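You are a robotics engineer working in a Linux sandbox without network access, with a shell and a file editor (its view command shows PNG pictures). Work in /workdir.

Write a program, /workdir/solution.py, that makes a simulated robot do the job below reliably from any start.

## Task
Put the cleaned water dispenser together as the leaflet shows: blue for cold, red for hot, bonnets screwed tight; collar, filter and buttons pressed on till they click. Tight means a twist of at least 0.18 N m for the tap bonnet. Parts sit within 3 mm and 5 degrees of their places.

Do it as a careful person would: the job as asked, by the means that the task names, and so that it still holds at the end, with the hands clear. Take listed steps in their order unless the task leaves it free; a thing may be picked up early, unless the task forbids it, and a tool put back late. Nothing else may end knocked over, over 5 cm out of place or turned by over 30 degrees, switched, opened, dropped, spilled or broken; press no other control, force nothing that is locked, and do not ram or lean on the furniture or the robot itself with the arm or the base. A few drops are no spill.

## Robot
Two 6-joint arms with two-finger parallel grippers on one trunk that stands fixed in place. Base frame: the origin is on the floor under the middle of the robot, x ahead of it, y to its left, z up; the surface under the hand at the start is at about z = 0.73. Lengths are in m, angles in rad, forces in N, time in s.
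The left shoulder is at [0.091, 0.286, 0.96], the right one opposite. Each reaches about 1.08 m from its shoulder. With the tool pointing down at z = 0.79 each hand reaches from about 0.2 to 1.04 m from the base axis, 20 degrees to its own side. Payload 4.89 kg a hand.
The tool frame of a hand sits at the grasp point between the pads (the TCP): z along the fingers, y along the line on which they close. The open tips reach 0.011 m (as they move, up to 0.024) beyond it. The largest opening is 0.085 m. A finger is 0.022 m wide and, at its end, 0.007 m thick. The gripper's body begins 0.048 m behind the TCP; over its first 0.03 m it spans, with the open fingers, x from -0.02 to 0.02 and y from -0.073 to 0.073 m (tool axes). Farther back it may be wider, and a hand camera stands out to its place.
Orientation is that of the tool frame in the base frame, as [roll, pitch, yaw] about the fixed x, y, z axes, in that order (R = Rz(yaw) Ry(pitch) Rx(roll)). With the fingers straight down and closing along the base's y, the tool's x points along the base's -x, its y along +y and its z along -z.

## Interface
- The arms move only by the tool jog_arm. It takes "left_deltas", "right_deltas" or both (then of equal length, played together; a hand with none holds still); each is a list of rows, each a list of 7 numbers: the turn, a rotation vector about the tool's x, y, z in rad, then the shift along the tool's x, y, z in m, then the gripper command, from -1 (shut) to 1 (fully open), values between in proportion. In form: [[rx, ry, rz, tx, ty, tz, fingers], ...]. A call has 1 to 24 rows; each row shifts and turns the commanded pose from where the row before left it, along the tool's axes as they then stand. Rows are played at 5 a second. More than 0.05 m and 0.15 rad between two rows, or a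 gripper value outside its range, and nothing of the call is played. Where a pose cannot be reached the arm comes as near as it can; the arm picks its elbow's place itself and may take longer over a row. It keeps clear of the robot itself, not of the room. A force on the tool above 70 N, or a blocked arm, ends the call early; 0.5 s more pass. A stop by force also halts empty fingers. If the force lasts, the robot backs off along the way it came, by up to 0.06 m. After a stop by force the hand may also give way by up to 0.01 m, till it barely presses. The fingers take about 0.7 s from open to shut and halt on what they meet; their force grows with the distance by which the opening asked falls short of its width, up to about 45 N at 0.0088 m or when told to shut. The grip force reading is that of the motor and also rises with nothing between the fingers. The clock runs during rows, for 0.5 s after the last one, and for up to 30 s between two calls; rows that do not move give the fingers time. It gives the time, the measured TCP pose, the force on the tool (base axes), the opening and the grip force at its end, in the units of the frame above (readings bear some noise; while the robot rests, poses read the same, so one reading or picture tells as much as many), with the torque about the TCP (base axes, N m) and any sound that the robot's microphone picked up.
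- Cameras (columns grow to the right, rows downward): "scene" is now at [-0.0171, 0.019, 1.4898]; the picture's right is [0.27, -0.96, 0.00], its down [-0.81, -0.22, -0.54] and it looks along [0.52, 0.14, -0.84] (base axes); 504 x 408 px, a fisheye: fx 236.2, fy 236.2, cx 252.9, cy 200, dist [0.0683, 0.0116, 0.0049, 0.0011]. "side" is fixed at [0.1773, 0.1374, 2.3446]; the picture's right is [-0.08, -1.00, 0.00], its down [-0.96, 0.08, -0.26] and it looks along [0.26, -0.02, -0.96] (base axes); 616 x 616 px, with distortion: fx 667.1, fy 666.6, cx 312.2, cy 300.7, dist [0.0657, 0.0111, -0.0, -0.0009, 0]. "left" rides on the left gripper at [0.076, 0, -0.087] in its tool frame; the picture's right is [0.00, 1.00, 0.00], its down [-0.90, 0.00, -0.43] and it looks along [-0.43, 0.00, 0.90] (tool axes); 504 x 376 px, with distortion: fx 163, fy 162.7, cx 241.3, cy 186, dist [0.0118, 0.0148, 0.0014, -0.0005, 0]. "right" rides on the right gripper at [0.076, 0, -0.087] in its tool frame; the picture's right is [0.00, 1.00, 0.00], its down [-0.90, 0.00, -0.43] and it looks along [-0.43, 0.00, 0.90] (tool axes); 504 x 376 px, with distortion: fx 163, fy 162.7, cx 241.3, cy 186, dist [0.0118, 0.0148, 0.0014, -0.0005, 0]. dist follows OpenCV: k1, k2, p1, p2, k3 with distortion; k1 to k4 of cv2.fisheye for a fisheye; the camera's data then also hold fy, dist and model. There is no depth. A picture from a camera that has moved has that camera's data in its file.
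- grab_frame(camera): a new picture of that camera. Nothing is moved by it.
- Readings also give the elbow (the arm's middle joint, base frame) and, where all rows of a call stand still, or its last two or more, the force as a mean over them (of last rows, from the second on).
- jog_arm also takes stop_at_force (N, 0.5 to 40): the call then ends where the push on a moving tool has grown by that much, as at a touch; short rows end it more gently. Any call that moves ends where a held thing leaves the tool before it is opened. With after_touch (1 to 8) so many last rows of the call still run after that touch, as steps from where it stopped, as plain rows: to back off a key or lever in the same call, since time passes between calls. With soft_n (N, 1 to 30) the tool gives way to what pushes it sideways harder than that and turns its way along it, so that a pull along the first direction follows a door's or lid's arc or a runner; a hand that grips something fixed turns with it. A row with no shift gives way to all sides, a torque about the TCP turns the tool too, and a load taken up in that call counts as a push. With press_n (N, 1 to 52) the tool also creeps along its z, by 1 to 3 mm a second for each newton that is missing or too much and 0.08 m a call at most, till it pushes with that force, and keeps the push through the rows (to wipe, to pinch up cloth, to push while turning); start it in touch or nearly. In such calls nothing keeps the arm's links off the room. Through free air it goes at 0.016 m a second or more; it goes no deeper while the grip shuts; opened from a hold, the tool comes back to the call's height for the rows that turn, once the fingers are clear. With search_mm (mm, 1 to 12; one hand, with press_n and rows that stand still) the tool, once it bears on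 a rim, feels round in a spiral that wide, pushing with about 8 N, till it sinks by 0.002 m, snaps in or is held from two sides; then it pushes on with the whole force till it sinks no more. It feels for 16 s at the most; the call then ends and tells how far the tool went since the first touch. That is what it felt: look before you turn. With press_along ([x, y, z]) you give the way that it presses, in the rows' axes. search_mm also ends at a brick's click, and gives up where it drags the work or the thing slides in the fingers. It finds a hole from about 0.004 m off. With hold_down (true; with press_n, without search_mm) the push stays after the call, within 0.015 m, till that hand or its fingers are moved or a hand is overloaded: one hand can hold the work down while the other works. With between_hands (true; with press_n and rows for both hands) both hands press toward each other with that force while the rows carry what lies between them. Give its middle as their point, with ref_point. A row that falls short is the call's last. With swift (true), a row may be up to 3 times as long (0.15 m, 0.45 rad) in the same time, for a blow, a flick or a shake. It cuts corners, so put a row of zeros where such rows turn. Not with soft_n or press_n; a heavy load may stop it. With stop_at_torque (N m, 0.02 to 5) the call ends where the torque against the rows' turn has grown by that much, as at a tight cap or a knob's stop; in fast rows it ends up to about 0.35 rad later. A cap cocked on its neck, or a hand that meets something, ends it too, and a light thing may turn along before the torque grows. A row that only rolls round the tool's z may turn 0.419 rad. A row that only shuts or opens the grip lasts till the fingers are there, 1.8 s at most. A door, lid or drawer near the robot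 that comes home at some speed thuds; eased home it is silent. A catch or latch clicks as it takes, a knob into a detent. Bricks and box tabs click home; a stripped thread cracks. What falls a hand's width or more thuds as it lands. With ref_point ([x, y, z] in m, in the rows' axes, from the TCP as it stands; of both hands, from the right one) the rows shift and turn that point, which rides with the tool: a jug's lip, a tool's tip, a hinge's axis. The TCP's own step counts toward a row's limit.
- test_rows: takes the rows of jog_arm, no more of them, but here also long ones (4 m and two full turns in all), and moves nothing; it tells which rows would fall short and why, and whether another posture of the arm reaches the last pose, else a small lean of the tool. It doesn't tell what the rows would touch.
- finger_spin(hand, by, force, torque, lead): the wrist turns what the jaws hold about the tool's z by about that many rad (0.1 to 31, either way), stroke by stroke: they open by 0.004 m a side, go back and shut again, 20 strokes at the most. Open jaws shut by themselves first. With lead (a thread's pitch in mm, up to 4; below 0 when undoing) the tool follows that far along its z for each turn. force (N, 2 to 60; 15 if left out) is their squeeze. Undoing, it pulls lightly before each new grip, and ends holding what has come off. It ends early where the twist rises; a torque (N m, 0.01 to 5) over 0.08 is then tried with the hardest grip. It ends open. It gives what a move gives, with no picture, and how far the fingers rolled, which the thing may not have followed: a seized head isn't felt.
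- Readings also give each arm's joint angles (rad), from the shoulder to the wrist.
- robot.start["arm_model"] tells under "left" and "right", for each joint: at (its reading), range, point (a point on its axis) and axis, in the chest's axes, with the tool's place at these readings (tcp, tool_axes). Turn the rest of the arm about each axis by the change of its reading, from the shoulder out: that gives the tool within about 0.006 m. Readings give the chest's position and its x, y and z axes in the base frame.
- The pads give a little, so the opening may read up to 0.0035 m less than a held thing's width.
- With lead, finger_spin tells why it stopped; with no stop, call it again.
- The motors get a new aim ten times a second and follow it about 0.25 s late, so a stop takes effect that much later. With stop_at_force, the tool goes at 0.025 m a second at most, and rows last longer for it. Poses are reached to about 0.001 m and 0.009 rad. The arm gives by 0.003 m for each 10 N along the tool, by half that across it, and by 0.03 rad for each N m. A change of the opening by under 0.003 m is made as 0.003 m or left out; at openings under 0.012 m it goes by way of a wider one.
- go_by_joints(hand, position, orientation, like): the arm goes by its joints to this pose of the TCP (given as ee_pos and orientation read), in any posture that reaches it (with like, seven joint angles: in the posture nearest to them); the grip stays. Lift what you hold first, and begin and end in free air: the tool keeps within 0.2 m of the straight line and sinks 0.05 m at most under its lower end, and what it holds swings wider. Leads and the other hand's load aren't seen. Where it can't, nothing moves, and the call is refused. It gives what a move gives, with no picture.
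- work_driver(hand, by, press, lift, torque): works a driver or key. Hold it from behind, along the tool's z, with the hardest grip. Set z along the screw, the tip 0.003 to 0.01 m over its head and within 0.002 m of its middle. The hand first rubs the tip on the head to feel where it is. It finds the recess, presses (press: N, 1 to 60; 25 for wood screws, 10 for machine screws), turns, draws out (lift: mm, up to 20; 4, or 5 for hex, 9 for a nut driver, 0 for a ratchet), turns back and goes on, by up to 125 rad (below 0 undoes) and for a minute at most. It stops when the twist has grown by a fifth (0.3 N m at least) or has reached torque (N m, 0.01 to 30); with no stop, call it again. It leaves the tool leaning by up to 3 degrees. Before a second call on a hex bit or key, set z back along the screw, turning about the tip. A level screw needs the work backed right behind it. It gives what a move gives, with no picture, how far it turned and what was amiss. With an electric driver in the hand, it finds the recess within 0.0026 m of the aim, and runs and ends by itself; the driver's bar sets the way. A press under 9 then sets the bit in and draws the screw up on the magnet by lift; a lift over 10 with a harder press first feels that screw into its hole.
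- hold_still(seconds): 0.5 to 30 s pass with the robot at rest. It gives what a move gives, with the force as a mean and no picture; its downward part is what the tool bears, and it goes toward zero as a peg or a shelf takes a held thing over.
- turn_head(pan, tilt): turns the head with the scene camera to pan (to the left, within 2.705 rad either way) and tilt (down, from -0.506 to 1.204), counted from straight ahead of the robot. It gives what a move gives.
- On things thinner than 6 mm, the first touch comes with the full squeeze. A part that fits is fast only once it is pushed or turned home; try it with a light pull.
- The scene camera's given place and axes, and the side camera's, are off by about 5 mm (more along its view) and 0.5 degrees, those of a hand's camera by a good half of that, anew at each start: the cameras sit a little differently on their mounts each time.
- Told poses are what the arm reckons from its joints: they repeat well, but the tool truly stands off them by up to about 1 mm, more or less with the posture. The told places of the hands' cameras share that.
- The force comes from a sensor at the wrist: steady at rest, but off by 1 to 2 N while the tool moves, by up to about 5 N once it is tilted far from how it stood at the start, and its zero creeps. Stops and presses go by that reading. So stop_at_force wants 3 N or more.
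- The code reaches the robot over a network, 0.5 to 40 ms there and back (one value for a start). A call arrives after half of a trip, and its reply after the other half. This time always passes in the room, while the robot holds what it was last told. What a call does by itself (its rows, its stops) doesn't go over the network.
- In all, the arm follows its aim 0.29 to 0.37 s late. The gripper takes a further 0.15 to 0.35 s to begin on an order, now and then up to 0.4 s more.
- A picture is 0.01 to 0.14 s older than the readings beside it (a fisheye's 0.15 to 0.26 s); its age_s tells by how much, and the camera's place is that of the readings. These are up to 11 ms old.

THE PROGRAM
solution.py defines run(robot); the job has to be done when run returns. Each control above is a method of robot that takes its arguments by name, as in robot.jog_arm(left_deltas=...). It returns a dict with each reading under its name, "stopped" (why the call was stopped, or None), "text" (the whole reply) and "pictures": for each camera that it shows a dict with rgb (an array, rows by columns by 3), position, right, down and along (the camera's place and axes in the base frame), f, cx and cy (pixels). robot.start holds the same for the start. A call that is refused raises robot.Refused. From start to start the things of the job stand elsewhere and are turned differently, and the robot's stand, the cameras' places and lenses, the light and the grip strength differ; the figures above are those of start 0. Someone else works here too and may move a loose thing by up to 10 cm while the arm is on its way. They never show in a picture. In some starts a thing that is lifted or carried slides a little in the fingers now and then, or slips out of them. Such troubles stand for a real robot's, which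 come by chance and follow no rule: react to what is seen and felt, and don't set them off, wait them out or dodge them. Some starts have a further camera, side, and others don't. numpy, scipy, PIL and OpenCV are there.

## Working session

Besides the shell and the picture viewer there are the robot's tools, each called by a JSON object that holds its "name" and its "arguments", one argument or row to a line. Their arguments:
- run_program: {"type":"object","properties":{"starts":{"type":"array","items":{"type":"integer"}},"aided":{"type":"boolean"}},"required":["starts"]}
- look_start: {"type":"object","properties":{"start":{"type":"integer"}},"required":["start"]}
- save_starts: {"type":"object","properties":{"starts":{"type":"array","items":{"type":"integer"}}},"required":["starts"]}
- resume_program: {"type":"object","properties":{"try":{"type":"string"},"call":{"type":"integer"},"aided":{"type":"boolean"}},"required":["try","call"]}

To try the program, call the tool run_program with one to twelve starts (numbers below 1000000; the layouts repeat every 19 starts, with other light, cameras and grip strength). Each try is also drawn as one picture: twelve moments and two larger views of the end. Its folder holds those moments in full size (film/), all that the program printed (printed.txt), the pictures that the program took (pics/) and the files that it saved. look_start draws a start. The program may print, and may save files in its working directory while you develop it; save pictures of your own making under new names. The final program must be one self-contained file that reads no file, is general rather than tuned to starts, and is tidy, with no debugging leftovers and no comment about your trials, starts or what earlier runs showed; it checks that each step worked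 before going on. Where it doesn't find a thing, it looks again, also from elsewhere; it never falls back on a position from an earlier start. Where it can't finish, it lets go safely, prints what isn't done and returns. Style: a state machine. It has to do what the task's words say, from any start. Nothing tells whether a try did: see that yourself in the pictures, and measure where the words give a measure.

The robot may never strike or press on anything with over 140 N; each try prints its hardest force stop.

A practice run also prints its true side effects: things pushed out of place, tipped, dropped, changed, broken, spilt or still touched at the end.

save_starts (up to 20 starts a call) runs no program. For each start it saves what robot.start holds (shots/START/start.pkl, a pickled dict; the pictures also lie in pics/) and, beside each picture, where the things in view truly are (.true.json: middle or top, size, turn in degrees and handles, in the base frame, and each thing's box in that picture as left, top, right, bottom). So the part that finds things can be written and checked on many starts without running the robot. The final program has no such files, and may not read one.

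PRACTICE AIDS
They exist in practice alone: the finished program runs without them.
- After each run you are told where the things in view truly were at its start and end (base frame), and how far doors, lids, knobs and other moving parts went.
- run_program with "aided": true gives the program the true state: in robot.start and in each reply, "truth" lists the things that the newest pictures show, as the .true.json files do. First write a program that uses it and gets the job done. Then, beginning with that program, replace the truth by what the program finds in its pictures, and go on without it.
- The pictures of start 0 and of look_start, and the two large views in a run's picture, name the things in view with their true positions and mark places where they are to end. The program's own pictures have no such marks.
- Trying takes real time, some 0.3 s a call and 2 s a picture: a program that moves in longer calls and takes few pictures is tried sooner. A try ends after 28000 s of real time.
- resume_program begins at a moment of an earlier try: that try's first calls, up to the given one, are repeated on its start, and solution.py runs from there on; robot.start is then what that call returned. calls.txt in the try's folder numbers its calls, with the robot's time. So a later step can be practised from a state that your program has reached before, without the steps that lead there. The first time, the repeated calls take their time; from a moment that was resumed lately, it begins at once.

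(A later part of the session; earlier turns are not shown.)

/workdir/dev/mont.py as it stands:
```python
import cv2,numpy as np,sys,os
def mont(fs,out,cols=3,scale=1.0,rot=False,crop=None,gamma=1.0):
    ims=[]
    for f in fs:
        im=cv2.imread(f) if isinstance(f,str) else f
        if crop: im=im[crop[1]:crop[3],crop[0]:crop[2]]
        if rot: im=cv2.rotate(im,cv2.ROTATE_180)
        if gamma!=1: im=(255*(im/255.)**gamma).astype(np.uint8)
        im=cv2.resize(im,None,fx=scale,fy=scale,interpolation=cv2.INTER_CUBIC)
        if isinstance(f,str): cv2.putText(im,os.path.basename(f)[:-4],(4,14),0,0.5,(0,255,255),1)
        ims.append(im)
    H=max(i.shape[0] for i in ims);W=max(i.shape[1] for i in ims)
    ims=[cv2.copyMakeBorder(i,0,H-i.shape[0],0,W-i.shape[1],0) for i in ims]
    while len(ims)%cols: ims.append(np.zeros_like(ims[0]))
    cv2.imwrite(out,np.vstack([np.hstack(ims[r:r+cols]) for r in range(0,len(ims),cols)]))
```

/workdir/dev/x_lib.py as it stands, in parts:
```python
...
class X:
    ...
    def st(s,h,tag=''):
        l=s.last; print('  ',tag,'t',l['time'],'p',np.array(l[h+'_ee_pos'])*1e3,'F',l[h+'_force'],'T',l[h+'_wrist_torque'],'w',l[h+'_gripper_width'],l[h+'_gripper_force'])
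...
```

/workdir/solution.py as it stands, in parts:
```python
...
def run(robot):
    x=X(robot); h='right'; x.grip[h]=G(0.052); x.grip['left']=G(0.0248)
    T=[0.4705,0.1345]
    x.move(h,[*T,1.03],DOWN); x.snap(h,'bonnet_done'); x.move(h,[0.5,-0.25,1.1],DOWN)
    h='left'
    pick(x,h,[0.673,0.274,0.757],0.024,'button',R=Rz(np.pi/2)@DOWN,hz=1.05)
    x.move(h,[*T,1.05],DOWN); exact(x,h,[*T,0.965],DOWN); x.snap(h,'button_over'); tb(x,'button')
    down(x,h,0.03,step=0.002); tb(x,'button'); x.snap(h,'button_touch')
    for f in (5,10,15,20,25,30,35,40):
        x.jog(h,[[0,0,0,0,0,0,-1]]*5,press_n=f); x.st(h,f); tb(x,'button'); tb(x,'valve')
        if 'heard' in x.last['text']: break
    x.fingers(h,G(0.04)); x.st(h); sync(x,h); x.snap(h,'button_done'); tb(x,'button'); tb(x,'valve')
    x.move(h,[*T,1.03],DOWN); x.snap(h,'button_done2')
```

{"name": "resume_program", "arguments": {
  "try": "010_start0",
  "call": 284,
  "aided": true
}}

```text
start 0: the program ran to its end; ended at 461 s after 69 calls; force stops 2, the hardest at 116 N; side effects: none; picture: runs/012_start0/film.png
truly, at the start (base frame, m): tank baffle middle [0.589, 0.503, 0.756], turned -92.0 degrees; tap valve middle [0.462, -0.051, 0.759], turned -124.0 degrees; tap spring middle [0.688, 0.382, 0.742], turned 71.0 degrees; tap valve middle [0.48, 0.249, 0.759], turned 142.0 degrees; tap spring middle [0.615, 0.375, 0.742], turned 70.0 degrees; drip pan middle [0.427, 0.364, 0.742], turned -94.0 degrees; drip grille middle [0.54, -0.372, 0.741], turned 39.0 degrees; bottle collar middle [0.637, -0.22, 0.758], turned -178.0 degrees; air filter middle [0.676, -0.083, 0.743], turned -122.0 degrees; tap bonnet middle [0.784, -0.002, 0.74], turned 23.0 degrees; tap button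 middle [0.673, 0.274, 0.738], turned 87.0 degrees; tap bonnet middle [0.561, -0.059, 0.74], turned -161.0 degrees; tap button middle [0.47, -0.174, 0.738], turned -146.0 degrees; desk water dispenser middle [0.57, 0.1, 0.837], turned -90.0 degrees; leaflet middle [0.902, 0.471, 0.863], turned -94.0 degrees
truly, at the end (base frame, m): tap valve middle [0.474, 0.137, 0.891], turned -127.0 degrees; tap spring middle [0.688, 0.382, 0.742], turned 71.0 degrees; tap valve middle [0.48, 0.249, 0.759], turned 142.0 degrees; drip pan middle [0.427, 0.364, 0.742], turned -94.0 degrees; drip grille middle [0.54, -0.372, 0.741], turned 39.0 degrees; bottle collar middle [0.619, 0.097, 0.945], turned 179.0 degrees; air filter middle [0.544, 0.028, 0.948], turned -124.0 degrees; tap bonnet middle [0.784, -0.002, 0.74], turned 23.0 degrees; tap button middle [0.48, 0.127, 0.917], turned 22.0 degrees; tap bonnet middle [0.474, 0.138, 0.895], turned 40.0 degrees; tap button middle [0.47, -0.174, 0.738], turned -146.0 degrees; desk water dispenser middle [0.572, 0.099, 0.837], turned -92.0 degrees
as asked; the commanded pose now lies on the row's line, as far along as the tool got
STOP stopped in row 11 (left hand): the force on the tool changed by as much as was asked; the commanded pose now lies on the row's line, as far along as the tool got
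   down t 441.8 p [471.1 134.2 948. ] F [0.0, 0.0, 1.5] T [0.0, -0.01, 0.01] w 0.0239 44.5
   TRUTH tap button [0.474, 0.134, 0.929] -2.0 8 [0.918, 0.939]
   5 t 443.6 p [471.  134.2 948. ] F [0.0, 0.1, 3.4] T [0.03, 0.05, 0.0] w 0.0239 45.1
   TRUTH tap button [0.473, 0.134, 0.929] -2.0 8 [0.918, 0.939]
   TRUTH tap valve [0.474, 0.137, 0.891] -127.0 0 [0.862, 0.92]
   10 t 445.4 p [471.  134.2 948. ] F [-1.8, 0.9, 10.5] T [0.05, 0.03, 0.01] w 0.0239 45.0
   TRUTH tap button [0.473, 0.134, 0.929] -2.0 9 [0.918, 0.939]
   TRUTH tap valve [0.474, 0.137, 0.891] -127.0 0 [0.862, 0.92]
   15 t 447.1 p [471.  134.1 948. ] F [-2.6, 1.3, 15.4] T [0.08, 0.11, 0.02] w 0.0239 44.9
   TRUTH tap button [0.473, 0.134, 0.929] -2.0 9 [0.918, 0.939]
   TRUTH tap valve [0.474, 0.137, 0.891] -127.0 0 [0.862, 0.92]
   20 t 448.9 p [471.  134.1 948. ] F [-3.7, 1.4, 20.2] T [0.13, 0.12, 0.01] w 0.0239 45.0
   TRUTH tap button [0.473, 0.134, 0.929] -2.0 9 [0.918, 0.939]
   TRUTH tap valve [0.474, 0.137, 0.891] -127.0 0 [0.862, 0.92]
   25 t 450.7 p [471.  134.1 948. ] F [-4.8, 1.6, 25.2] T [0.2, 0.12, 0.03] w 0.0239 44.8
   TRUTH tap button [0.474, 0.133, 0.929] -2.0 8 [0.918, 0.939]
   TRUTH tap valve [0.474, 0.137, 0.891] -127.0 0 [0.862, 0.92]
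   30 t 452.4 p [471.7 133.9 946.9] F [-3.7, 2.4, 29.0] T [0.18, 0.17, 0.01] w 0.0239 45.4
   TRUTH tap button [0.474, 0.133, 0.928] -1.0 4 [0.919, 0.937]
   TRUTH tap valve [0.474, 0.137, 0.891] -127.0 0 [0.862, 0.92]
   35 t 454.2 p [472.3 133.9 946. ] F [-5.1, 3.4, 34.1] T [0.23, 0.06, 0.01] w 0.0239 44.9
   TRUTH tap button [0.475, 0.133, 0.928] -1.0 0 [0.92, 0.936]
   TRUTH tap valve [0.474, 0.137, 0.891] -127.0 0 [0.862, 0.92]
   40 t 456.0 p [472.6 133.6 944.5] F [-5.0, 3.7, 38.6] T [0.24, 0.08, 0.04] w 0.0239 44.7
   TRUTH tap button [0.475, 0.133, 0.928] 0.0 0 [0.92, 0.936]
   TRUTH tap valve [0.474, 0.137, 0.891] -127.0 0 [0.862, 0.92]
grip 0.04 0.1
    t 458.1 p [473.3 133.9 944.6] F [0.3, -0.1, 1.0] T [0.02, 0.04, -0.01] w 0.04 0.1
   TRUTH tap button [0.48, 0.127, 0.917] 22.0 90 [0.9, 0.934]
   TRUTH tap valve [0.474, 0.137, 0.891] -127.0 0 [0.862, 0.92]
move left [0.4705 0.1345 1.03  ] err mm [ 0.5 -0.1  0.1] rot [-0.0036  0.005  -0.0036] F [0.3, 0.0, -0.5] t 460.5 pics []
```

```bash
cd /workdir; grep -v "^move" runs/012_start0/printed.txt | cut -c1-200; tail -1 runs/012_start0/calls.txt;  cd dev; python -c "
from mont import mont
d='../runs/012_start0/'
mont([d+n+'.png' for n in 'bonnet_done button_hover button_at button_held button_over button_touch button_done button_done2'.split()],'../tmp/a.png',4,1.8,crop=(150,110,340,330))"
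```

```text
grip 0.0436 0.1
   TEXT stopped in row 7 (left hand): the force on the tool passed its limit at 70 N (the readings are from after the stop); the commanded pose is now the measured one
STOP stopped in row 7 (left hand): the force on the tool passed its limit at 70 N (the readings are from after the stop); the commanded pose is now the measured one
   TEXT stopped in row 3 (left hand): the force on the tool passed its limit at 116 N (the readings are from after the stop); the commanded pose is now the measured one
STOP stopped in row 3 (left hand): the force on the tool passed its limit at 116 N (the readings are from after the stop); the commanded pose is now the measured one
   exact [-1.  -0.8 -0.8]
grip 0.0239 44.6
   exact [ 0.1  0.4 -0.4]
   TRUTH tap button [0.474, 0.134, 0.945] -2.0 9 [0.935, 0.955]
   TEXT stopped in row 11 (left hand): the force on the tool changed by as much as was asked; the commanded pose now lies on the row's line, as far along as the tool got
STOP stopped in row 11 (left hand): the force on the tool changed by as much as was asked; the commanded pose now lies on the row's line, as far along as the tool got
   down t 441.8 p [471.1 134.2 948. ] F [0.0, 0.0, 1.5] T [0.0, -0.01, 0.01] w 0.0239 44.5
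   TRUTH tap button [0.474, 0.134, 0.929] -2.0 8 [0.918, 0.939]
   5 t 443.6 p [471.  134.2 948. ] F [0.0, 0.1, 3.4] T [0.03, 0.05, 0.0] w 0.0239 45.1
   TRUTH tap button [0.473, 0.134, 0.929] -2.0 8 [0.918, 0.939]
   TRUTH tap valve [0.474, 0.137, 0.891] -127.0 0 [0.862, 0.92]
   10 t 445.4 p [471.  134.2 948. ] F [-1.8, 0.9, 10.5] T [0.05, 0.03, 0.01] w 0.0239 45.0
   TRUTH tap button [0.473, 0.134, 0.929] -2.0 9 [0.918, 0.939]
   TRUTH tap valve [0.474, 0.137, 0.891] -127.0 0 [0.862, 0.92]
   15 t 447.1 p [471.  134.1 948. ] F [-2.6, 1.3, 15.4] T [0.08, 0.11, 0.02] w 0.0239 44.9
   TRUTH tap button [0.473, 0.134, 0.929] -2.0 9 [0.918, 0.939]
   TRUTH tap valve [0.474, 0.137, 0.891] -127.0 0 [0.862, 0.92]
   20 t 448.9 p [471.  134.1 948. ] F [-3.7, 1.4, 20.2] T [0.13, 0.12, 0.01] w 0.0239 45.0
   TRUTH tap button [0.473, 0.134, 0.929] -2.0 9 [0.918, 0.939]
   TRUTH tap valve [0.474, 0.137, 0.891] -127.0 0 [0.862, 0.92]
   25 t 450.7 p [471.  134.1 948. ] F [-4.8, 1.6, 25.2] T [0.2, 0.12, 0.03] w 0.0239 44.8
   TRUTH tap button [0.474, 0.133, 0.929] -2.0 8 [0.918, 0.939]
   TRUTH tap valve [0.474, 0.137, 0.891] -127.0 0 [0.862, 0.92]
   30 t 452.4 p [471.7 133.9 946.9] F [-3.7, 2.4, 29.0] T [0.18, 0.17, 0.01] w 0.0239 45.4
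   TRUTH tap button [0.474, 0.133, 0.928] -1.0 4 [0.919, 0.937]
   TRUTH tap valve [0.474, 0.137, 0.891] -127.0 0 [0.862, 0.92]
   35 t 454.2 p [472.3 133.9 946. ] F [-5.1, 3.4, 34.1] T [0.23, 0.06, 0.01] w 0.0239 44.9
   TRUTH tap button [0.475, 0.133, 0.928] -1.0 0 [0.92, 0.936]
   TRUTH tap valve [0.474, 0.137, 0.891] -127.0 0 [0.862, 0.92]
   40 t 456.0 p [472.6 133.6 944.5] F [-5.0, 3.7, 38.6] T [0.24, 0.08, 0.04] w 0.0239 44.7
   TRUTH tap button [0.475, 0.133, 0.928] 0.0 0 [0.92, 0.936]
   TRUTH tap valve [0.474, 0.137, 0.891] -127.0 0 [0.862, 0.92]
grip 0.04 0.1
    t 458.1 p [473.3 133.9 944.6] F [0.3, -0.1, 1.0] T [0.02, 0.04, -0.01] w 0.04 0.1
   TRUTH tap button [0.48, 0.127, 0.917] 22.0 90 [0.9, 0.934]
   TRUTH tap valve [0.474, 0.137, 0.891] -127.0 0 [0.862, 0.92]
353 460.5 s grab_frame
```

View /workdir/tmp/a.png

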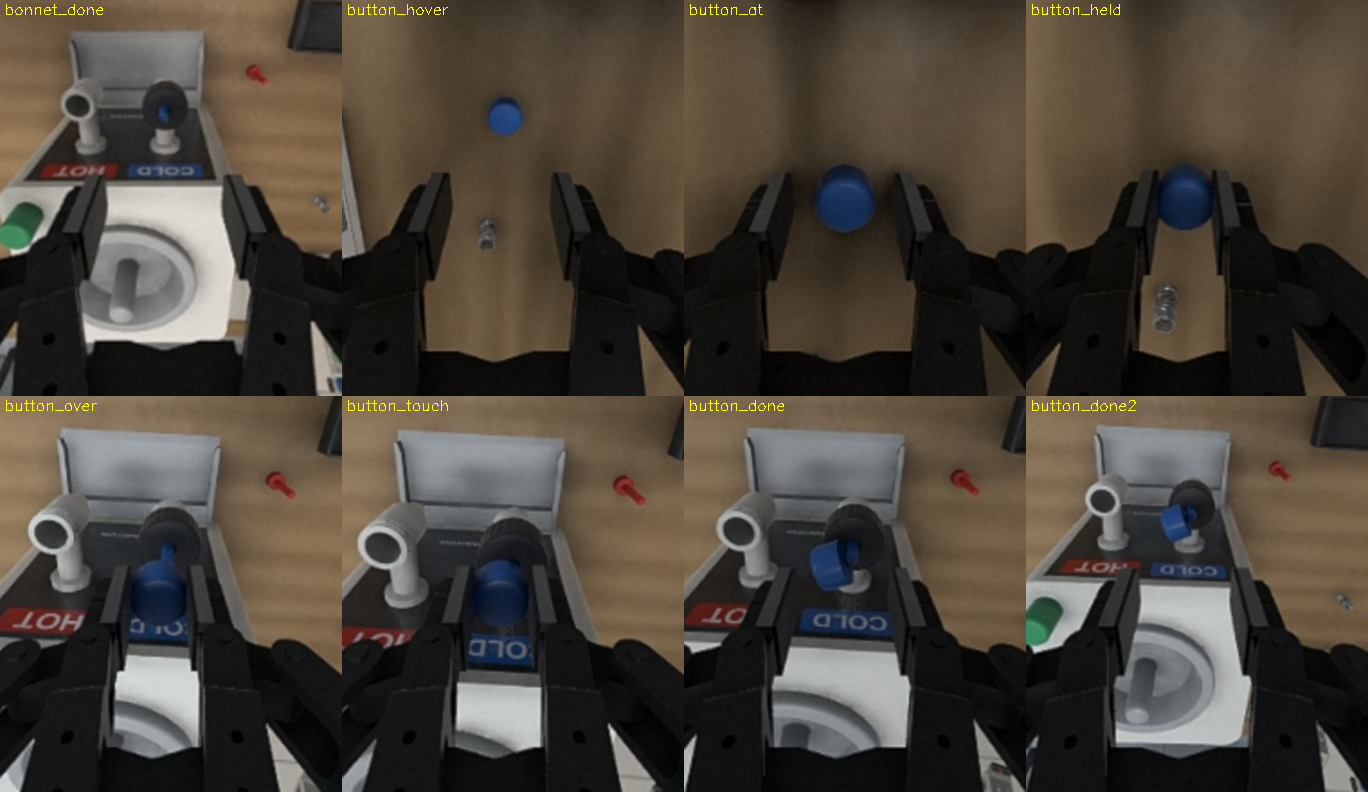

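```bash
cd /workdir; sed -i "s/'button',R=Rz(np.pi\/2)@DOWN/'button',R=Rz(-np.pi\/2)@DOWN/" solution.py; grep -n "'button',R" solution.py
```

```text
76:    pick(x,h,[0.673,0.274,0.757],0.024,'button',R=Rz(-np.pi/2)@DOWN,hz=1.05)
```

{"name": "resume_program", "arguments": {
  "try": "010_start0",
  "call": 284,
  "aided": true
}}

```text
start 0: the program ran to its end; ended at 450 s after 55 calls; force stops 0; side effects: none; picture: runs/013_start0/film.png
truly, at the start (base frame, m): tank baffle middle [0.589, 0.503, 0.756], turned -92.0 degrees; tap valve middle [0.462, -0.051, 0.759], turned -124.0 degrees; tap spring middle [0.688, 0.382, 0.742], turned 71.0 degrees; tap valve middle [0.48, 0.249, 0.759], turned 142.0 degrees; tap spring middle [0.615, 0.375, 0.742], turned 70.0 degrees; drip pan middle [0.427, 0.364, 0.742], turned -94.0 degrees; drip grille middle [0.54, -0.372, 0.741], turned 39.0 degrees; bottle collar middle [0.637, -0.22, 0.758], turned -178.0 degrees; air filter middle [0.676, -0.083, 0.743], turned -122.0 degrees; tap bonnet middle [0.784, -0.002, 0.74], turned 23.0 degrees; tap button middle [0.673, 0.274, 0.738], turned 87.0 degrees; tap bonnet middle [0.561, -0.059, 0.74], turned -161.0 degrees; tap button middle [0.47, -0.174, 0.738], turned -146.0 degrees; desk water dispenser middle [0.57, 0.1, 0.837], turned -90.0 degrees; leaflet middle [0.902, 0.471, 0.863], turned -94.0 degrees
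truly, at the end (base frame, m): tap spring middle [0.688, 0.382, 0.742], turned 71.0 degrees; tap valve middle [0.48, 0.249, 0.759], turned 142.0 degrees; drip pan middle [0.427, 0.364, 0.742], turned -94.0 degrees; drip grille middle [0.54, -0.372, 0.741], turned 39.0 degrees; bottle collar middle [0.617, 0.1, 0.945], turned -178.0 degrees; air filter middle [0.545, 0.028, 0.948], turned -122.0 degrees; tap bonnet middle [0.784, -0.002, 0.74], turned 23.0 degrees; tap button middle [0.47, 0.134, 0.919], turned 178.0 degrees; tap bonnet middle [0.47, 0.134, 0.895], turned 42.0 degrees; tap button middle [0.47, -0.174, 0.738], turned -146.0 degrees; desk water dispenser middle [0.57, 0.1, 0.837], turned -90.0 degrees
pics []
move left [0.4705 0.1345 1.05  ] err mm [-0.7  0.4  0. ] rot [-0.0006  0.004  -0.0006] F [0.5, 0.2, -0.2] t 428.6 pics []
move left [0.4705 0.1345 0.965 ] err mm [ 0.3 -0.2  0. ] rot [-0.0006  0.004  -0.0006] F [0.2, 0.0, 0.6] t 429.9 pics []
   exact [-0.1  0.2  0. ]
   TRUTH tap button [0.47, 0.134, 0.946] 178.0 0 [0.938, 0.954]
   TEXT stopped in row 15 (left hand): the force on the tool changed by as much as was asked; the commanded pose now lies on the row's line, as far along as the tool got
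STOP stopped in row 15 (left hand): the force on the tool changed by as much as was asked; the commanded pose now lies on the row's line, as far along as the tool got
   down t 434.4 p [470.3 134.1 941.3] F [0.7, -0.9, 0.2] T [0.03, 0.05, 0.0] w 0.0239 44.4
   TRUTH tap button [0.47, 0.134, 0.922] 178.0 0 [0.914, 0.93]
   5 t 436.2 p [470.4 134.1 939.3] F [1.2, -3.5, 3.4] T [0.0, -0.01, 0.0] w 0.0239 44.3
   TRUTH tap button [0.47, 0.134, 0.92] 178.0 0 [0.912, 0.928]
   TRUTH tap valve [0.47, 0.134, 0.891] -124.0 0 [0.862, 0.92]
   10 t 438.0 p [470.4 134.1 939.2] F [0.2, -2.6, 9.4] T [-0.04, 0.06, 0.0] w 0.0239 45.6
   TRUTH tap button [0.47, 0.134, 0.92] 178.0 0 [0.912, 0.928]
   TRUTH tap valve [0.47, 0.134, 0.891] -124.0 0 [0.862, 0.92]
   15 t 439.7 p [470.5 134.  939.2] F [-1.0, -2.0, 14.5] T [-0.03, 0.02, -0.01] w 0.0239 44.9
   TRUTH tap button [0.47, 0.134, 0.92] 178.0 0 [0.912, 0.928]
   TRUTH tap valve [0.47, 0.134, 0.891] -124.0 0 [0.862, 0.92]
   20 t 441.5 p [470.8 134.  939.1] F [-2.1, -1.8, 19.3] T [0.0, 0.06, 0.0] w 0.0239 45.1
   TRUTH tap button [0.47, 0.134, 0.92] 178.0 0 [0.912, 0.928]
   TRUTH tap valve [0.47, 0.134, 0.891] -124.0 0 [0.862, 0.92]
   25 t 443.3 p [471.  134.1 939. ] F [-3.0, -1.3, 23.8] T [0.0, 0.09, 0.0] w 0.0239 44.6
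   TRUTH tap button [0.47, 0.134, 0.92] 178.0 0 [0.912, 0.928]
   TRUTH tap valve [0.47, 0.134, 0.891] -124.0 0 [0.862, 0.92]
   TEXT heard: snap
   30 t 445.0 p [470.5 133.9 938. ] F [-4.9, -1.0, 28.2] T [0.03, 0.18, -0.03] w 0.0239 44.8
   TRUTH tap button [0.47, 0.134, 0.919] 178.0 0 [0.911, 0.927]
   TRUTH tap valve [0.47, 0.134, 0.891] -124.0 0 [0.862, 0.92]
grip 0.04 0.1
    t 447.2 p [471.  134.1 938.1] F [0.0, -0.2, 0.5] T [0.02, 0.0, -0.01] w 0.04 0.1
   TRUTH tap button [0.47, 0.134, 0.919] 178.0 0 [0.911, 0.927]
   TRUTH tap valve [0.47, 0.134, 0.891] -124.0 0 [0.862, 0.92]
move left [0.4705 0.1345 1.03  ] err mm [0.1 0.4 0. ] rot [-0.0036 -0.      0.0016] F [0.1, -0.1, -0.3] t 449.5 pics []
```

```bash
cd /workdir; grep -v "^move" runs/013_start0/printed.txt | cut -c1-200 | head -8; tail -1 runs/013_start0/calls.txt;  cd dev; python -c "
from mont import mont
d='../runs/013_start0/'
mont([d+n+'.png' for n in 'bonnet_done button_hover button_at button_held button_over button_touch button_done button_done2'.split()],'../tmp/a.png',4,1.8,crop=(150,110,340,330))"
```

```text
grip 0.0436 0.2
   exact [-1.  -0.4  0.3]
grip 0.0239 44.7
   exact [-0.1  0.2  0. ]
   TRUTH tap button [0.47, 0.134, 0.946] 178.0 0 [0.938, 0.954]
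   TEXT stopped in row 15 (left hand): the force on the tool changed by as much as was asked; the commanded pose now lies on the row's line, as far along as the tool got
STOP stopped in row 15 (left hand): the force on the tool changed by as much as was asked; the commanded pose now lies on the row's line, as far along as the tool got
   down t 434.4 p [470.3 134.1 941.3] F [0.7, -0.9, 0.2] T [0.03, 0.05, 0.0] w 0.0239 44.4
339 449.6 s grab_frame
```

View /workdir/tmp/a.png

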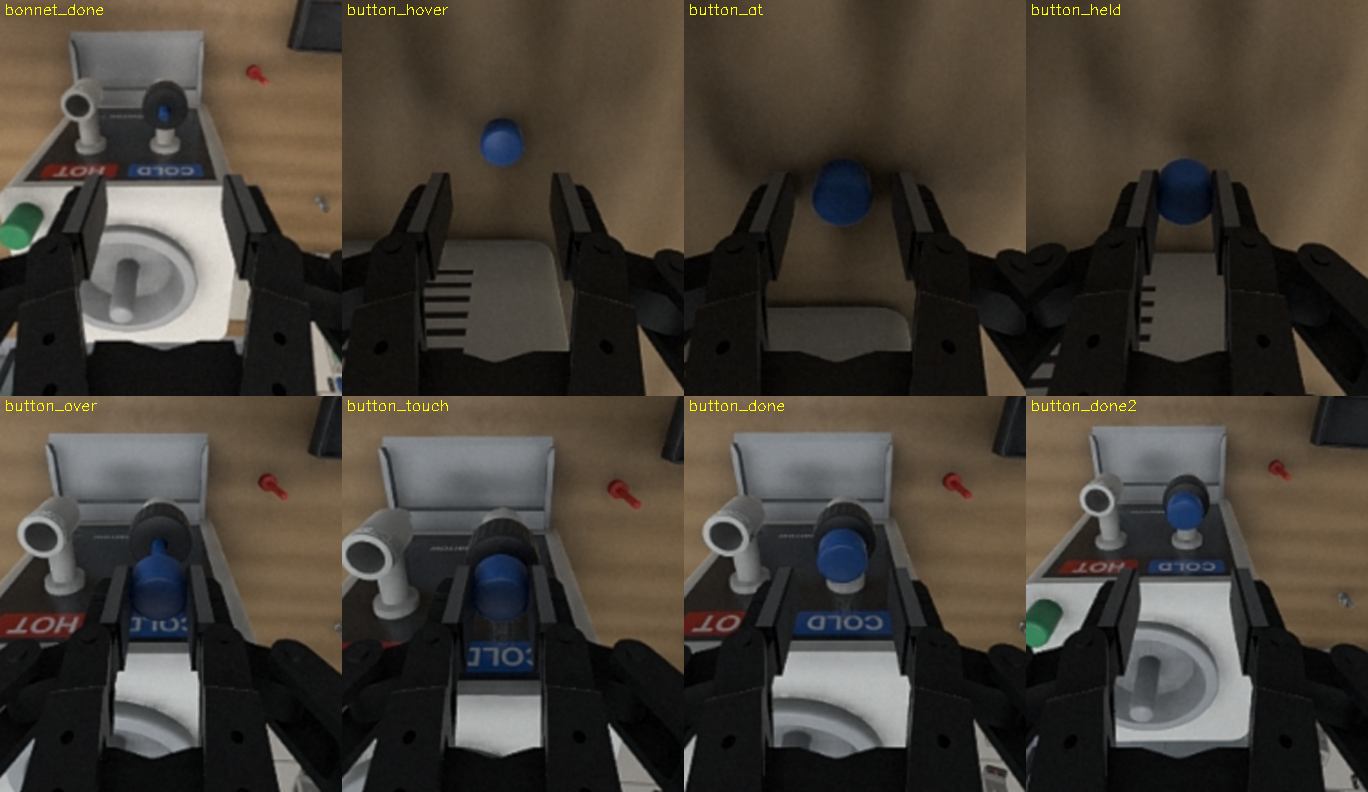

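```bash
cd /workdir; cat > dev/lay.py <<'EOF'
import json,glob,pickle,numpy as np
def truth(s):
    T={}
    for f in glob.glob(f'/workdir/shots/{s}/pics/*.true.json'):
        for t in json.load(open(f))['things']: T[(t['name'],tuple(t['centre']))]=t
    return list(T.values())
if __name__=='__main__':
    for s in range(19):
        T=truth(s); st=pickle.load(open(f'/workdir/shots/{s}/start.pkl','rb'))
        g=lambda n:[(t['centre'][:2],t['yaw']) for t in T if n in t['name']]
        print(s,len(T),'z',set(t['foot_top_z'][0] for t in T),'D',g('dispenser'),'L',g('leaflet'),'pan',g('pan'),'gr',g('grille'),np.round(st['left_ee_pos'],2),np.round(st['right_ee_pos'],2))
EOF
python dev/lay.py; cd dev; python -c "
from mont import mont
mont([f'../shots/{s}/pics/000_side.png' for s in (1,2,3,4,5,7,9,13,16)],'../tmp/a.png',3,0.72)"; ls ../runs/004_start0/*.png | xargs -n1 basename | tr '\n' ' '
```

```text
0 15 z {0.73} D [([0.57, 0.1], -90.0)] L [([0.902, 0.471], -94.0)] pan [([0.427, 0.364], -94.0)] gr [([0.54, -0.372], 39.0)] [0.64 0.42 1.06] [ 0.55 -0.12  1.07]
1 15 z {0.73} D [([0.57, 0.05], -90.0)] L [([0.844, 0.389], -85.0)] pan [([0.441, 0.432], 77.0)] gr [([0.518, -0.363], 90.0)] [0.64 0.32 1.1 ] [ 0.54 -0.16  1.16]
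2 15 z {0.73} D [([0.47, 0.0], -90.0)] L [([0.804, 0.27], -85.0)] pan [([0.361, 0.379], -180.0)] gr [([0.366, -0.252], -97.0)] [0.53 0.17 1.1 ] [ 0.6 -0.3  1.1]
3 16 z {0.73} D [([0.78, -0.05], 90.0)] L [([0.472, -0.341], 102.0)] pan [([0.841, -0.471], 109.0)] gr [([0.887, 0.299], -16.0)] [0.51 0.24 1.07] [ 0.53 -0.18  1.16]
4 15 z {0.73} D [([0.83, 0.1], 90.0)] L [([0.484, -0.243], 85.0)] pan [([0.834, -0.331], -175.0)] gr [([0.922, 0.292], 88.0)] [0.53 0.34 1.15] [ 0.55 -0.11  1.1 ]
5 15 z {0.73} D [([0.73, -0.1], 90.0)] L [([0.409, -0.428], 84.0)] pan [([0.832, -0.474], -121.0)] gr [([0.858, 0.15], -139.0)] [0.53 0.19 1.14] [ 0.61 -0.3   1.15]
6 15 z {0.73} D [([0.57, -0.1], -90.0)] L [([0.875, 0.185], -89.0)] pan [([0.494, 0.109], -75.0)] gr [([0.56, -0.292], -66.0)] [0.54 0.16 1.11] [ 0.52 -0.22  1.12]
7 14 z {0.73} D [([0.57, 0.0], -90.0)] L [([0.91, 0.306], -96.0)] pan [([0.506, 0.188], -90.0)] gr [([0.433, -0.216], 77.0)] [0.54 0.33 1.06] [ 0.54 -0.15  1.07]
8 14 z {0.73} D [([0.57, 0.1], -90.0)] L [([0.853, 0.488], -79.0)] pan [([0.442, 0.49], -106.0)] gr [([0.418, -0.148], -97.0)] [0.63 0.29 1.13] [ 0.54 -0.15  1.16]
9 15 z {0.73} D [([0.57, 0.1], -90.0)] L [([0.832, 0.481], -94.0)] pan [([0.413, 0.329], -80.0)] gr [([0.418, -0.162], -90.0)] [0.58 0.42 1.15] [ 0.54 -0.15  1.15]
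10 16 z {0.73} D [([0.52, -0.05], -90.0)] L [([0.838, 0.338], -81.0)] pan [([0.444, 0.164], 128.0)] gr [([0.408, -0.258], 94.0)] [0.59 0.17 1.09] [ 0.6  -0.42  1.06]
11 14 z {0.73} D [([0.67, 0.1], -90.0)] L [] pan [([0.585, 0.477], -33.0)] gr [([0.522, -0.245], -109.0)] [0.54 0.15 1.1 ] [ 0.62 -0.27  1.07]
12 14 z {0.73} D [([0.67, -0.05], -90.0)] L [] pan [([0.766, 0.145], 127.0)] gr [([0.639, -0.335], 91.0)] [0.52 0.22 1.12] [ 0.54 -0.25  1.08]
13 16 z {0.73} D [([0.78, 0.05], 90.0)] L [([0.488, -0.239], 89.0)] pan [([0.807, -0.155], 157.0)] gr [([0.845, 0.388], 97.0)] [0.58 0.41 1.14] [ 0.59 -0.21  1.14]
14 14 z {0.73} D [([0.72, 0.0], -90.0)] L [] pan [([0.579, 0.226], 105.0)] gr [([0.653, -0.296], 118.0)] [0.62 0.26 1.15] [ 0.68 -0.35  1.07]
15 14 z {0.73} D [([0.62, 0.0], -90.0)] L [] pan [([0.477, 0.324], 110.0)] gr [([0.446, -0.341], 91.0)] [0.57 0.18 1.16] [ 0.63 -0.27  1.11]
16 14 z {0.73} D [([0.52, 0.05], -90.0)] L [] pan [([0.48, 0.323], 89.0)] gr [([0.361, -0.257], -75.0)] [0.53 0.18 1.14] [ 0.53 -0.27  1.14]
17 15 z {0.73} D [([0.57, 0.0], -90.0)] L [([0.905, 0.337], -88.0)] pan [([0.457, 0.224], -118.0)] gr [([0.528, -0.397], -179.0)] [0.6  0.13 1.07] [ 0.48 -0.29  1.15]
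18 13 z {0.73} D [([0.67, -0.05], -90.0)] L [] pan [([0.508, 0.327], -87.0)] gr [([0.549, -0.324], 105.0)] [0.52 0.21 1.07] [ 0.5  -0.26  1.1 ]
baffle_a.png baffle_b.png bonnet_a.png bonnet_b.png button2_a.png button2_b.png button_a.png collar_a.png collar_b.png film.png filter_a.png filter_b.png grille_a.png grille_b.png leaf_0_0.png leaf_0_1.png leaf_0_2.png leaf_0_3.png leaf_1_0.png leaf_1_1.png leaf_1_2.png leaf_1_3.png leaf_2_0.png leaf_2_1.png leaf_2_2.png leaf_2_3.png pan_a.png pan_b.png spring_a.png tap_a.png tap_b.png tap_c.png tap_d.png tap_e.png tap_f.png top_a.png top_b.png top_c.png valve2_a.png valve2_b.png valve_a.png valve_b.png 
```

View /workdir/tmp/a.png

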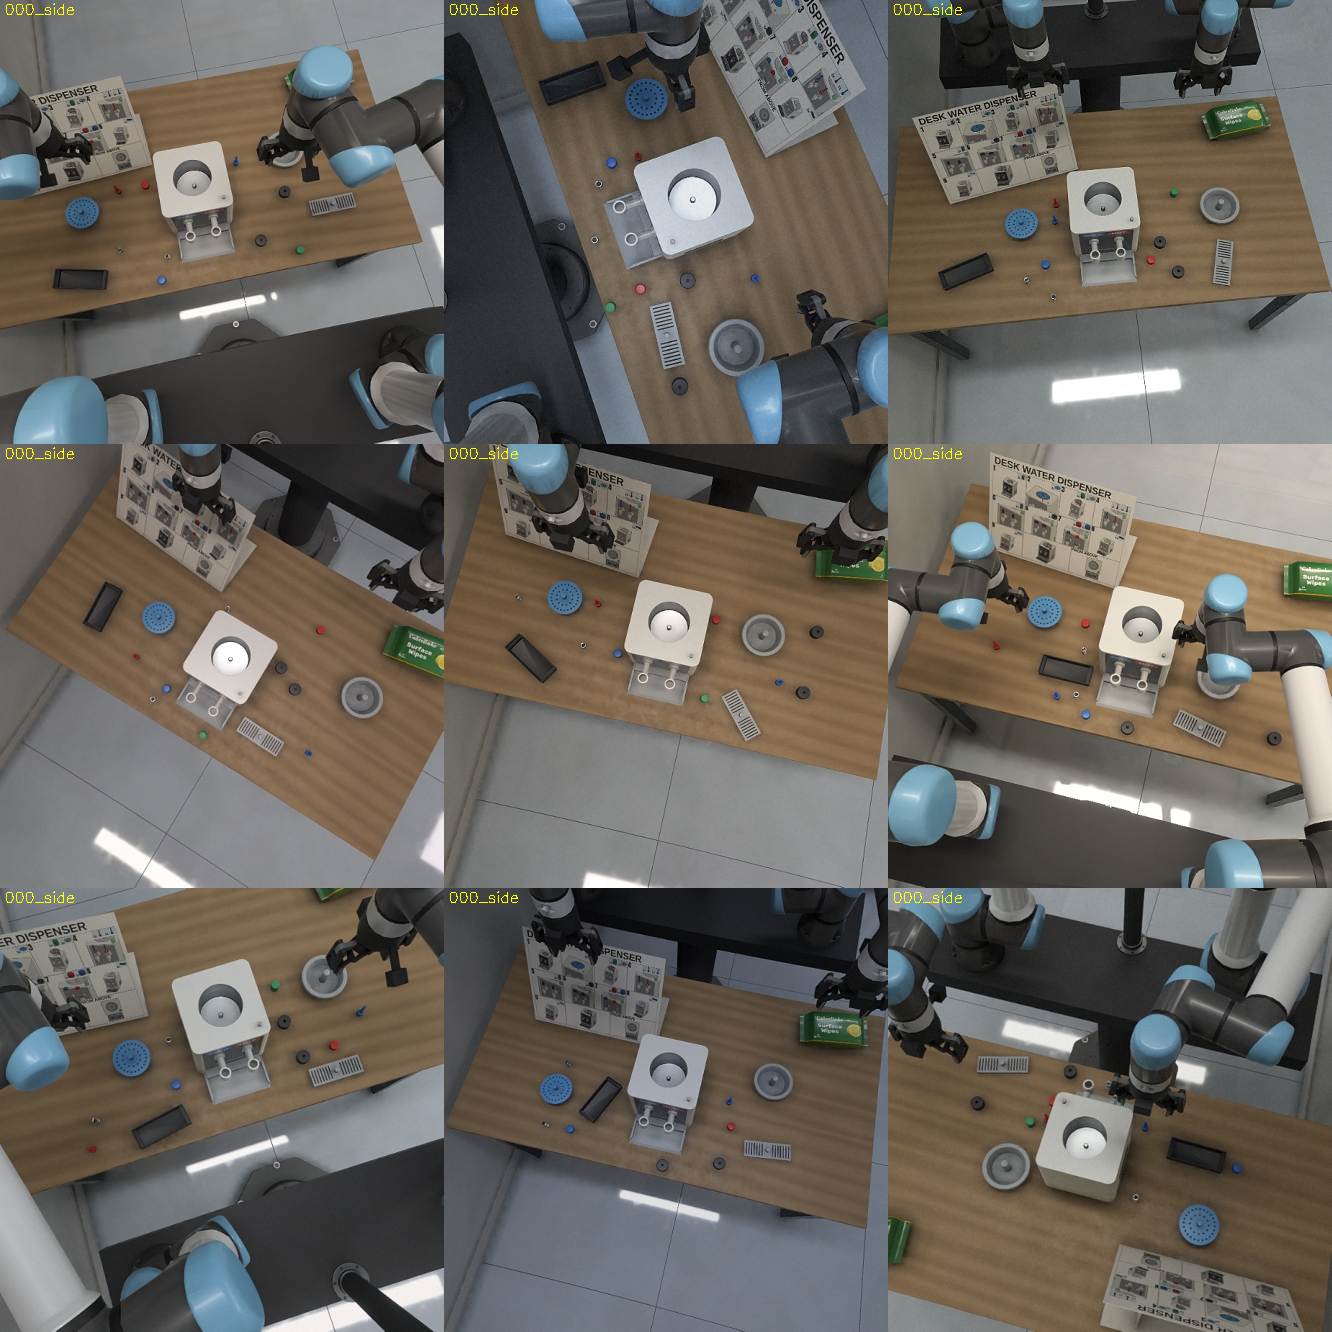

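```bash
cd /workdir/dev; python -c "
from mont import mont
d='../runs/004_start0/'
mont([d+n+'.png' for n in 'pan_a pan_b grille_a grille_b'.split()],'../tmp/a.png',2,2.2,crop=(90,20,400,280),gamma=0.6)"; python - <<'EOF'
import pickle,numpy as np
np.set_printoptions(precision=4,suppress=True,linewidth=160)
s=pickle.load(open('/workdir/shots/0/start.pkl','rb'))
print(s.keys())
for h in ('left','right'):
    m=s['arm_model'][h]; print(m.keys() if isinstance(m,dict) else type(m))
    for k,v in m.items():
        if k=='joints':
            for j in v: print(j)
        else: print(k,v)
print(s['text'][-900:])
EOF
```

```text
dict_keys(['stopped', 'text', 'time', 'left_ee_pos', 'left_orientation', 'left_force', 'left_wrist_torque', 'left_gripper_width', 'left_gripper_force', 'left_joint angles', 'left_elbow', 'right_ee_pos', 'right_orientation', 'right_force', 'right_wrist_torque', 'right_gripper_width', 'right_gripper_force', 'right_joint angles', 'right_elbow', 'chest position', 'chest axes', 'head pan, tilt', 'pictures', 'arm_model'])
dict_keys(['at', 'range', 'point', 'axis', 'slides', 'tcp', 'tool_axes'])
at [-0.22969, 0.19548, 0.0, 1.55579, 1.75126, 1.5708, -0.22951]
range [[-2.96706, 2.96706], [-1.65806, 1.95477], [0.0, 0.0], [0.03491, 2.86234], [-1.15192, 4.76475], [-2.96706, 2.96706], [-3.05433, 3.05433]]
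point [[0.06, 0.42, 0.0], [0.0914, 0.2856, 0.0], [0.0914, 0.2856, 0.0], [0.142, 0.432, 0.4169], [0.5175, 0.5198, 0.3465], [0.5464, 0.3961, 0.3465], [0.6438, 0.4189, 0.2466]]
axis [[0.0, 0.0, -1.0], [-0.2277, 0.9737, 0.0], [0.0, 0.0, 0.0], [-0.2277, 0.9737, 0.0], [0.2277, -0.9737, 0.0], [0.9737, 0.2277, 0.0001], [-0.0001, 0.0, 1.0]]
slides [False, False, False, False, False, False, False]
tcp [0.6438, 0.4189, 0.1045]
tool_axes [[-1.0, -0.0001, -0.0001], [-0.0001, 1.0, 0.0], [0.0001, 0.0, -1.0]]
dict_keys(['at', 'range', 'point', 'axis', 'slides', 'tcp', 'tool_axes'])
at [0.3173, 0.1693, 0.0, 1.58616, 1.75702, 1.57062, 0.31556]
range [[-2.96706, 2.96706], [-1.65806, 1.95477], [0.0, 0.0], [0.03491, 2.86234], [-1.15192, 4.76475], [-2.96706, 2.96706], [-3.05433, 3.05433]]
point [[0.06, -0.42, 0.0], [0.017, -0.2889, 0.0], [0.017, -0.2889, 0.0], [0.1259, -0.391, 0.4189], [0.492, -0.2708, 0.347], [0.4524, -0.1501, 0.347], [0.5475, -0.1189, 0.2471]]
axis [[0.0, 0.0, 1.0], [-0.312, 0.9501, 0.0], [0.0, 0.0, 0.0], [-0.312, 0.9501, 0.0], [0.312, -0.9501, 0.0], [-0.9501, -0.312, -0.0015], [0.0014, 0.0006, -1.0]]
slides [False, False, False, False, False, False, False]
tcp [0.5477, -0.1188, 0.1051]
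tool_axes [[-1.0, -0.0017, -0.0014], [-0.0017, 1.0, 0.0006], [0.0014, 0.0006, -1.0]]
time: 0.0
left_ee_pos: [0.6439, 0.4187, 1.0644]
left_orientation: [-3.142, 0.0, 3.141]
left_force: [0.0, 0.0, 0.0]
left_wrist_torque: [0.0, 0.0, 0.0]
left_gripper_width: 0.0851
left_gripper_force: 0.1
left_joint angles: [-0.23, 0.195, 0.0, 1.555, 1.751, 1.571, -0.23]
left_elbow: [0.1419, 0.4319, 1.3768]
right_ee_pos: [0.5476, -0.1187, 1.0651]
right_orientation: [3.141, 0.002, -3.14]
right_force: [0.0, 0.0, 0.0]
right_wrist_torque: [0.0, 0.0, 0.0]
right_gripper_width: 0.0851
right_gripper_force: 0.1
right_joint angles: [0.318, 0.169, 0.0, 1.587, 1.758, 1.571, 0.316]
right_elbow: [0.1261, -0.391, 1.379]
chest position: [-0.0001, -0.0, 0.9599]
chest axes: [[1.0, 0.0, 0.0], [0.0, 1.0, 0.0], [0.0, 0.0, 1.0]]
head pan, tilt: [0.271, 1.0]
```

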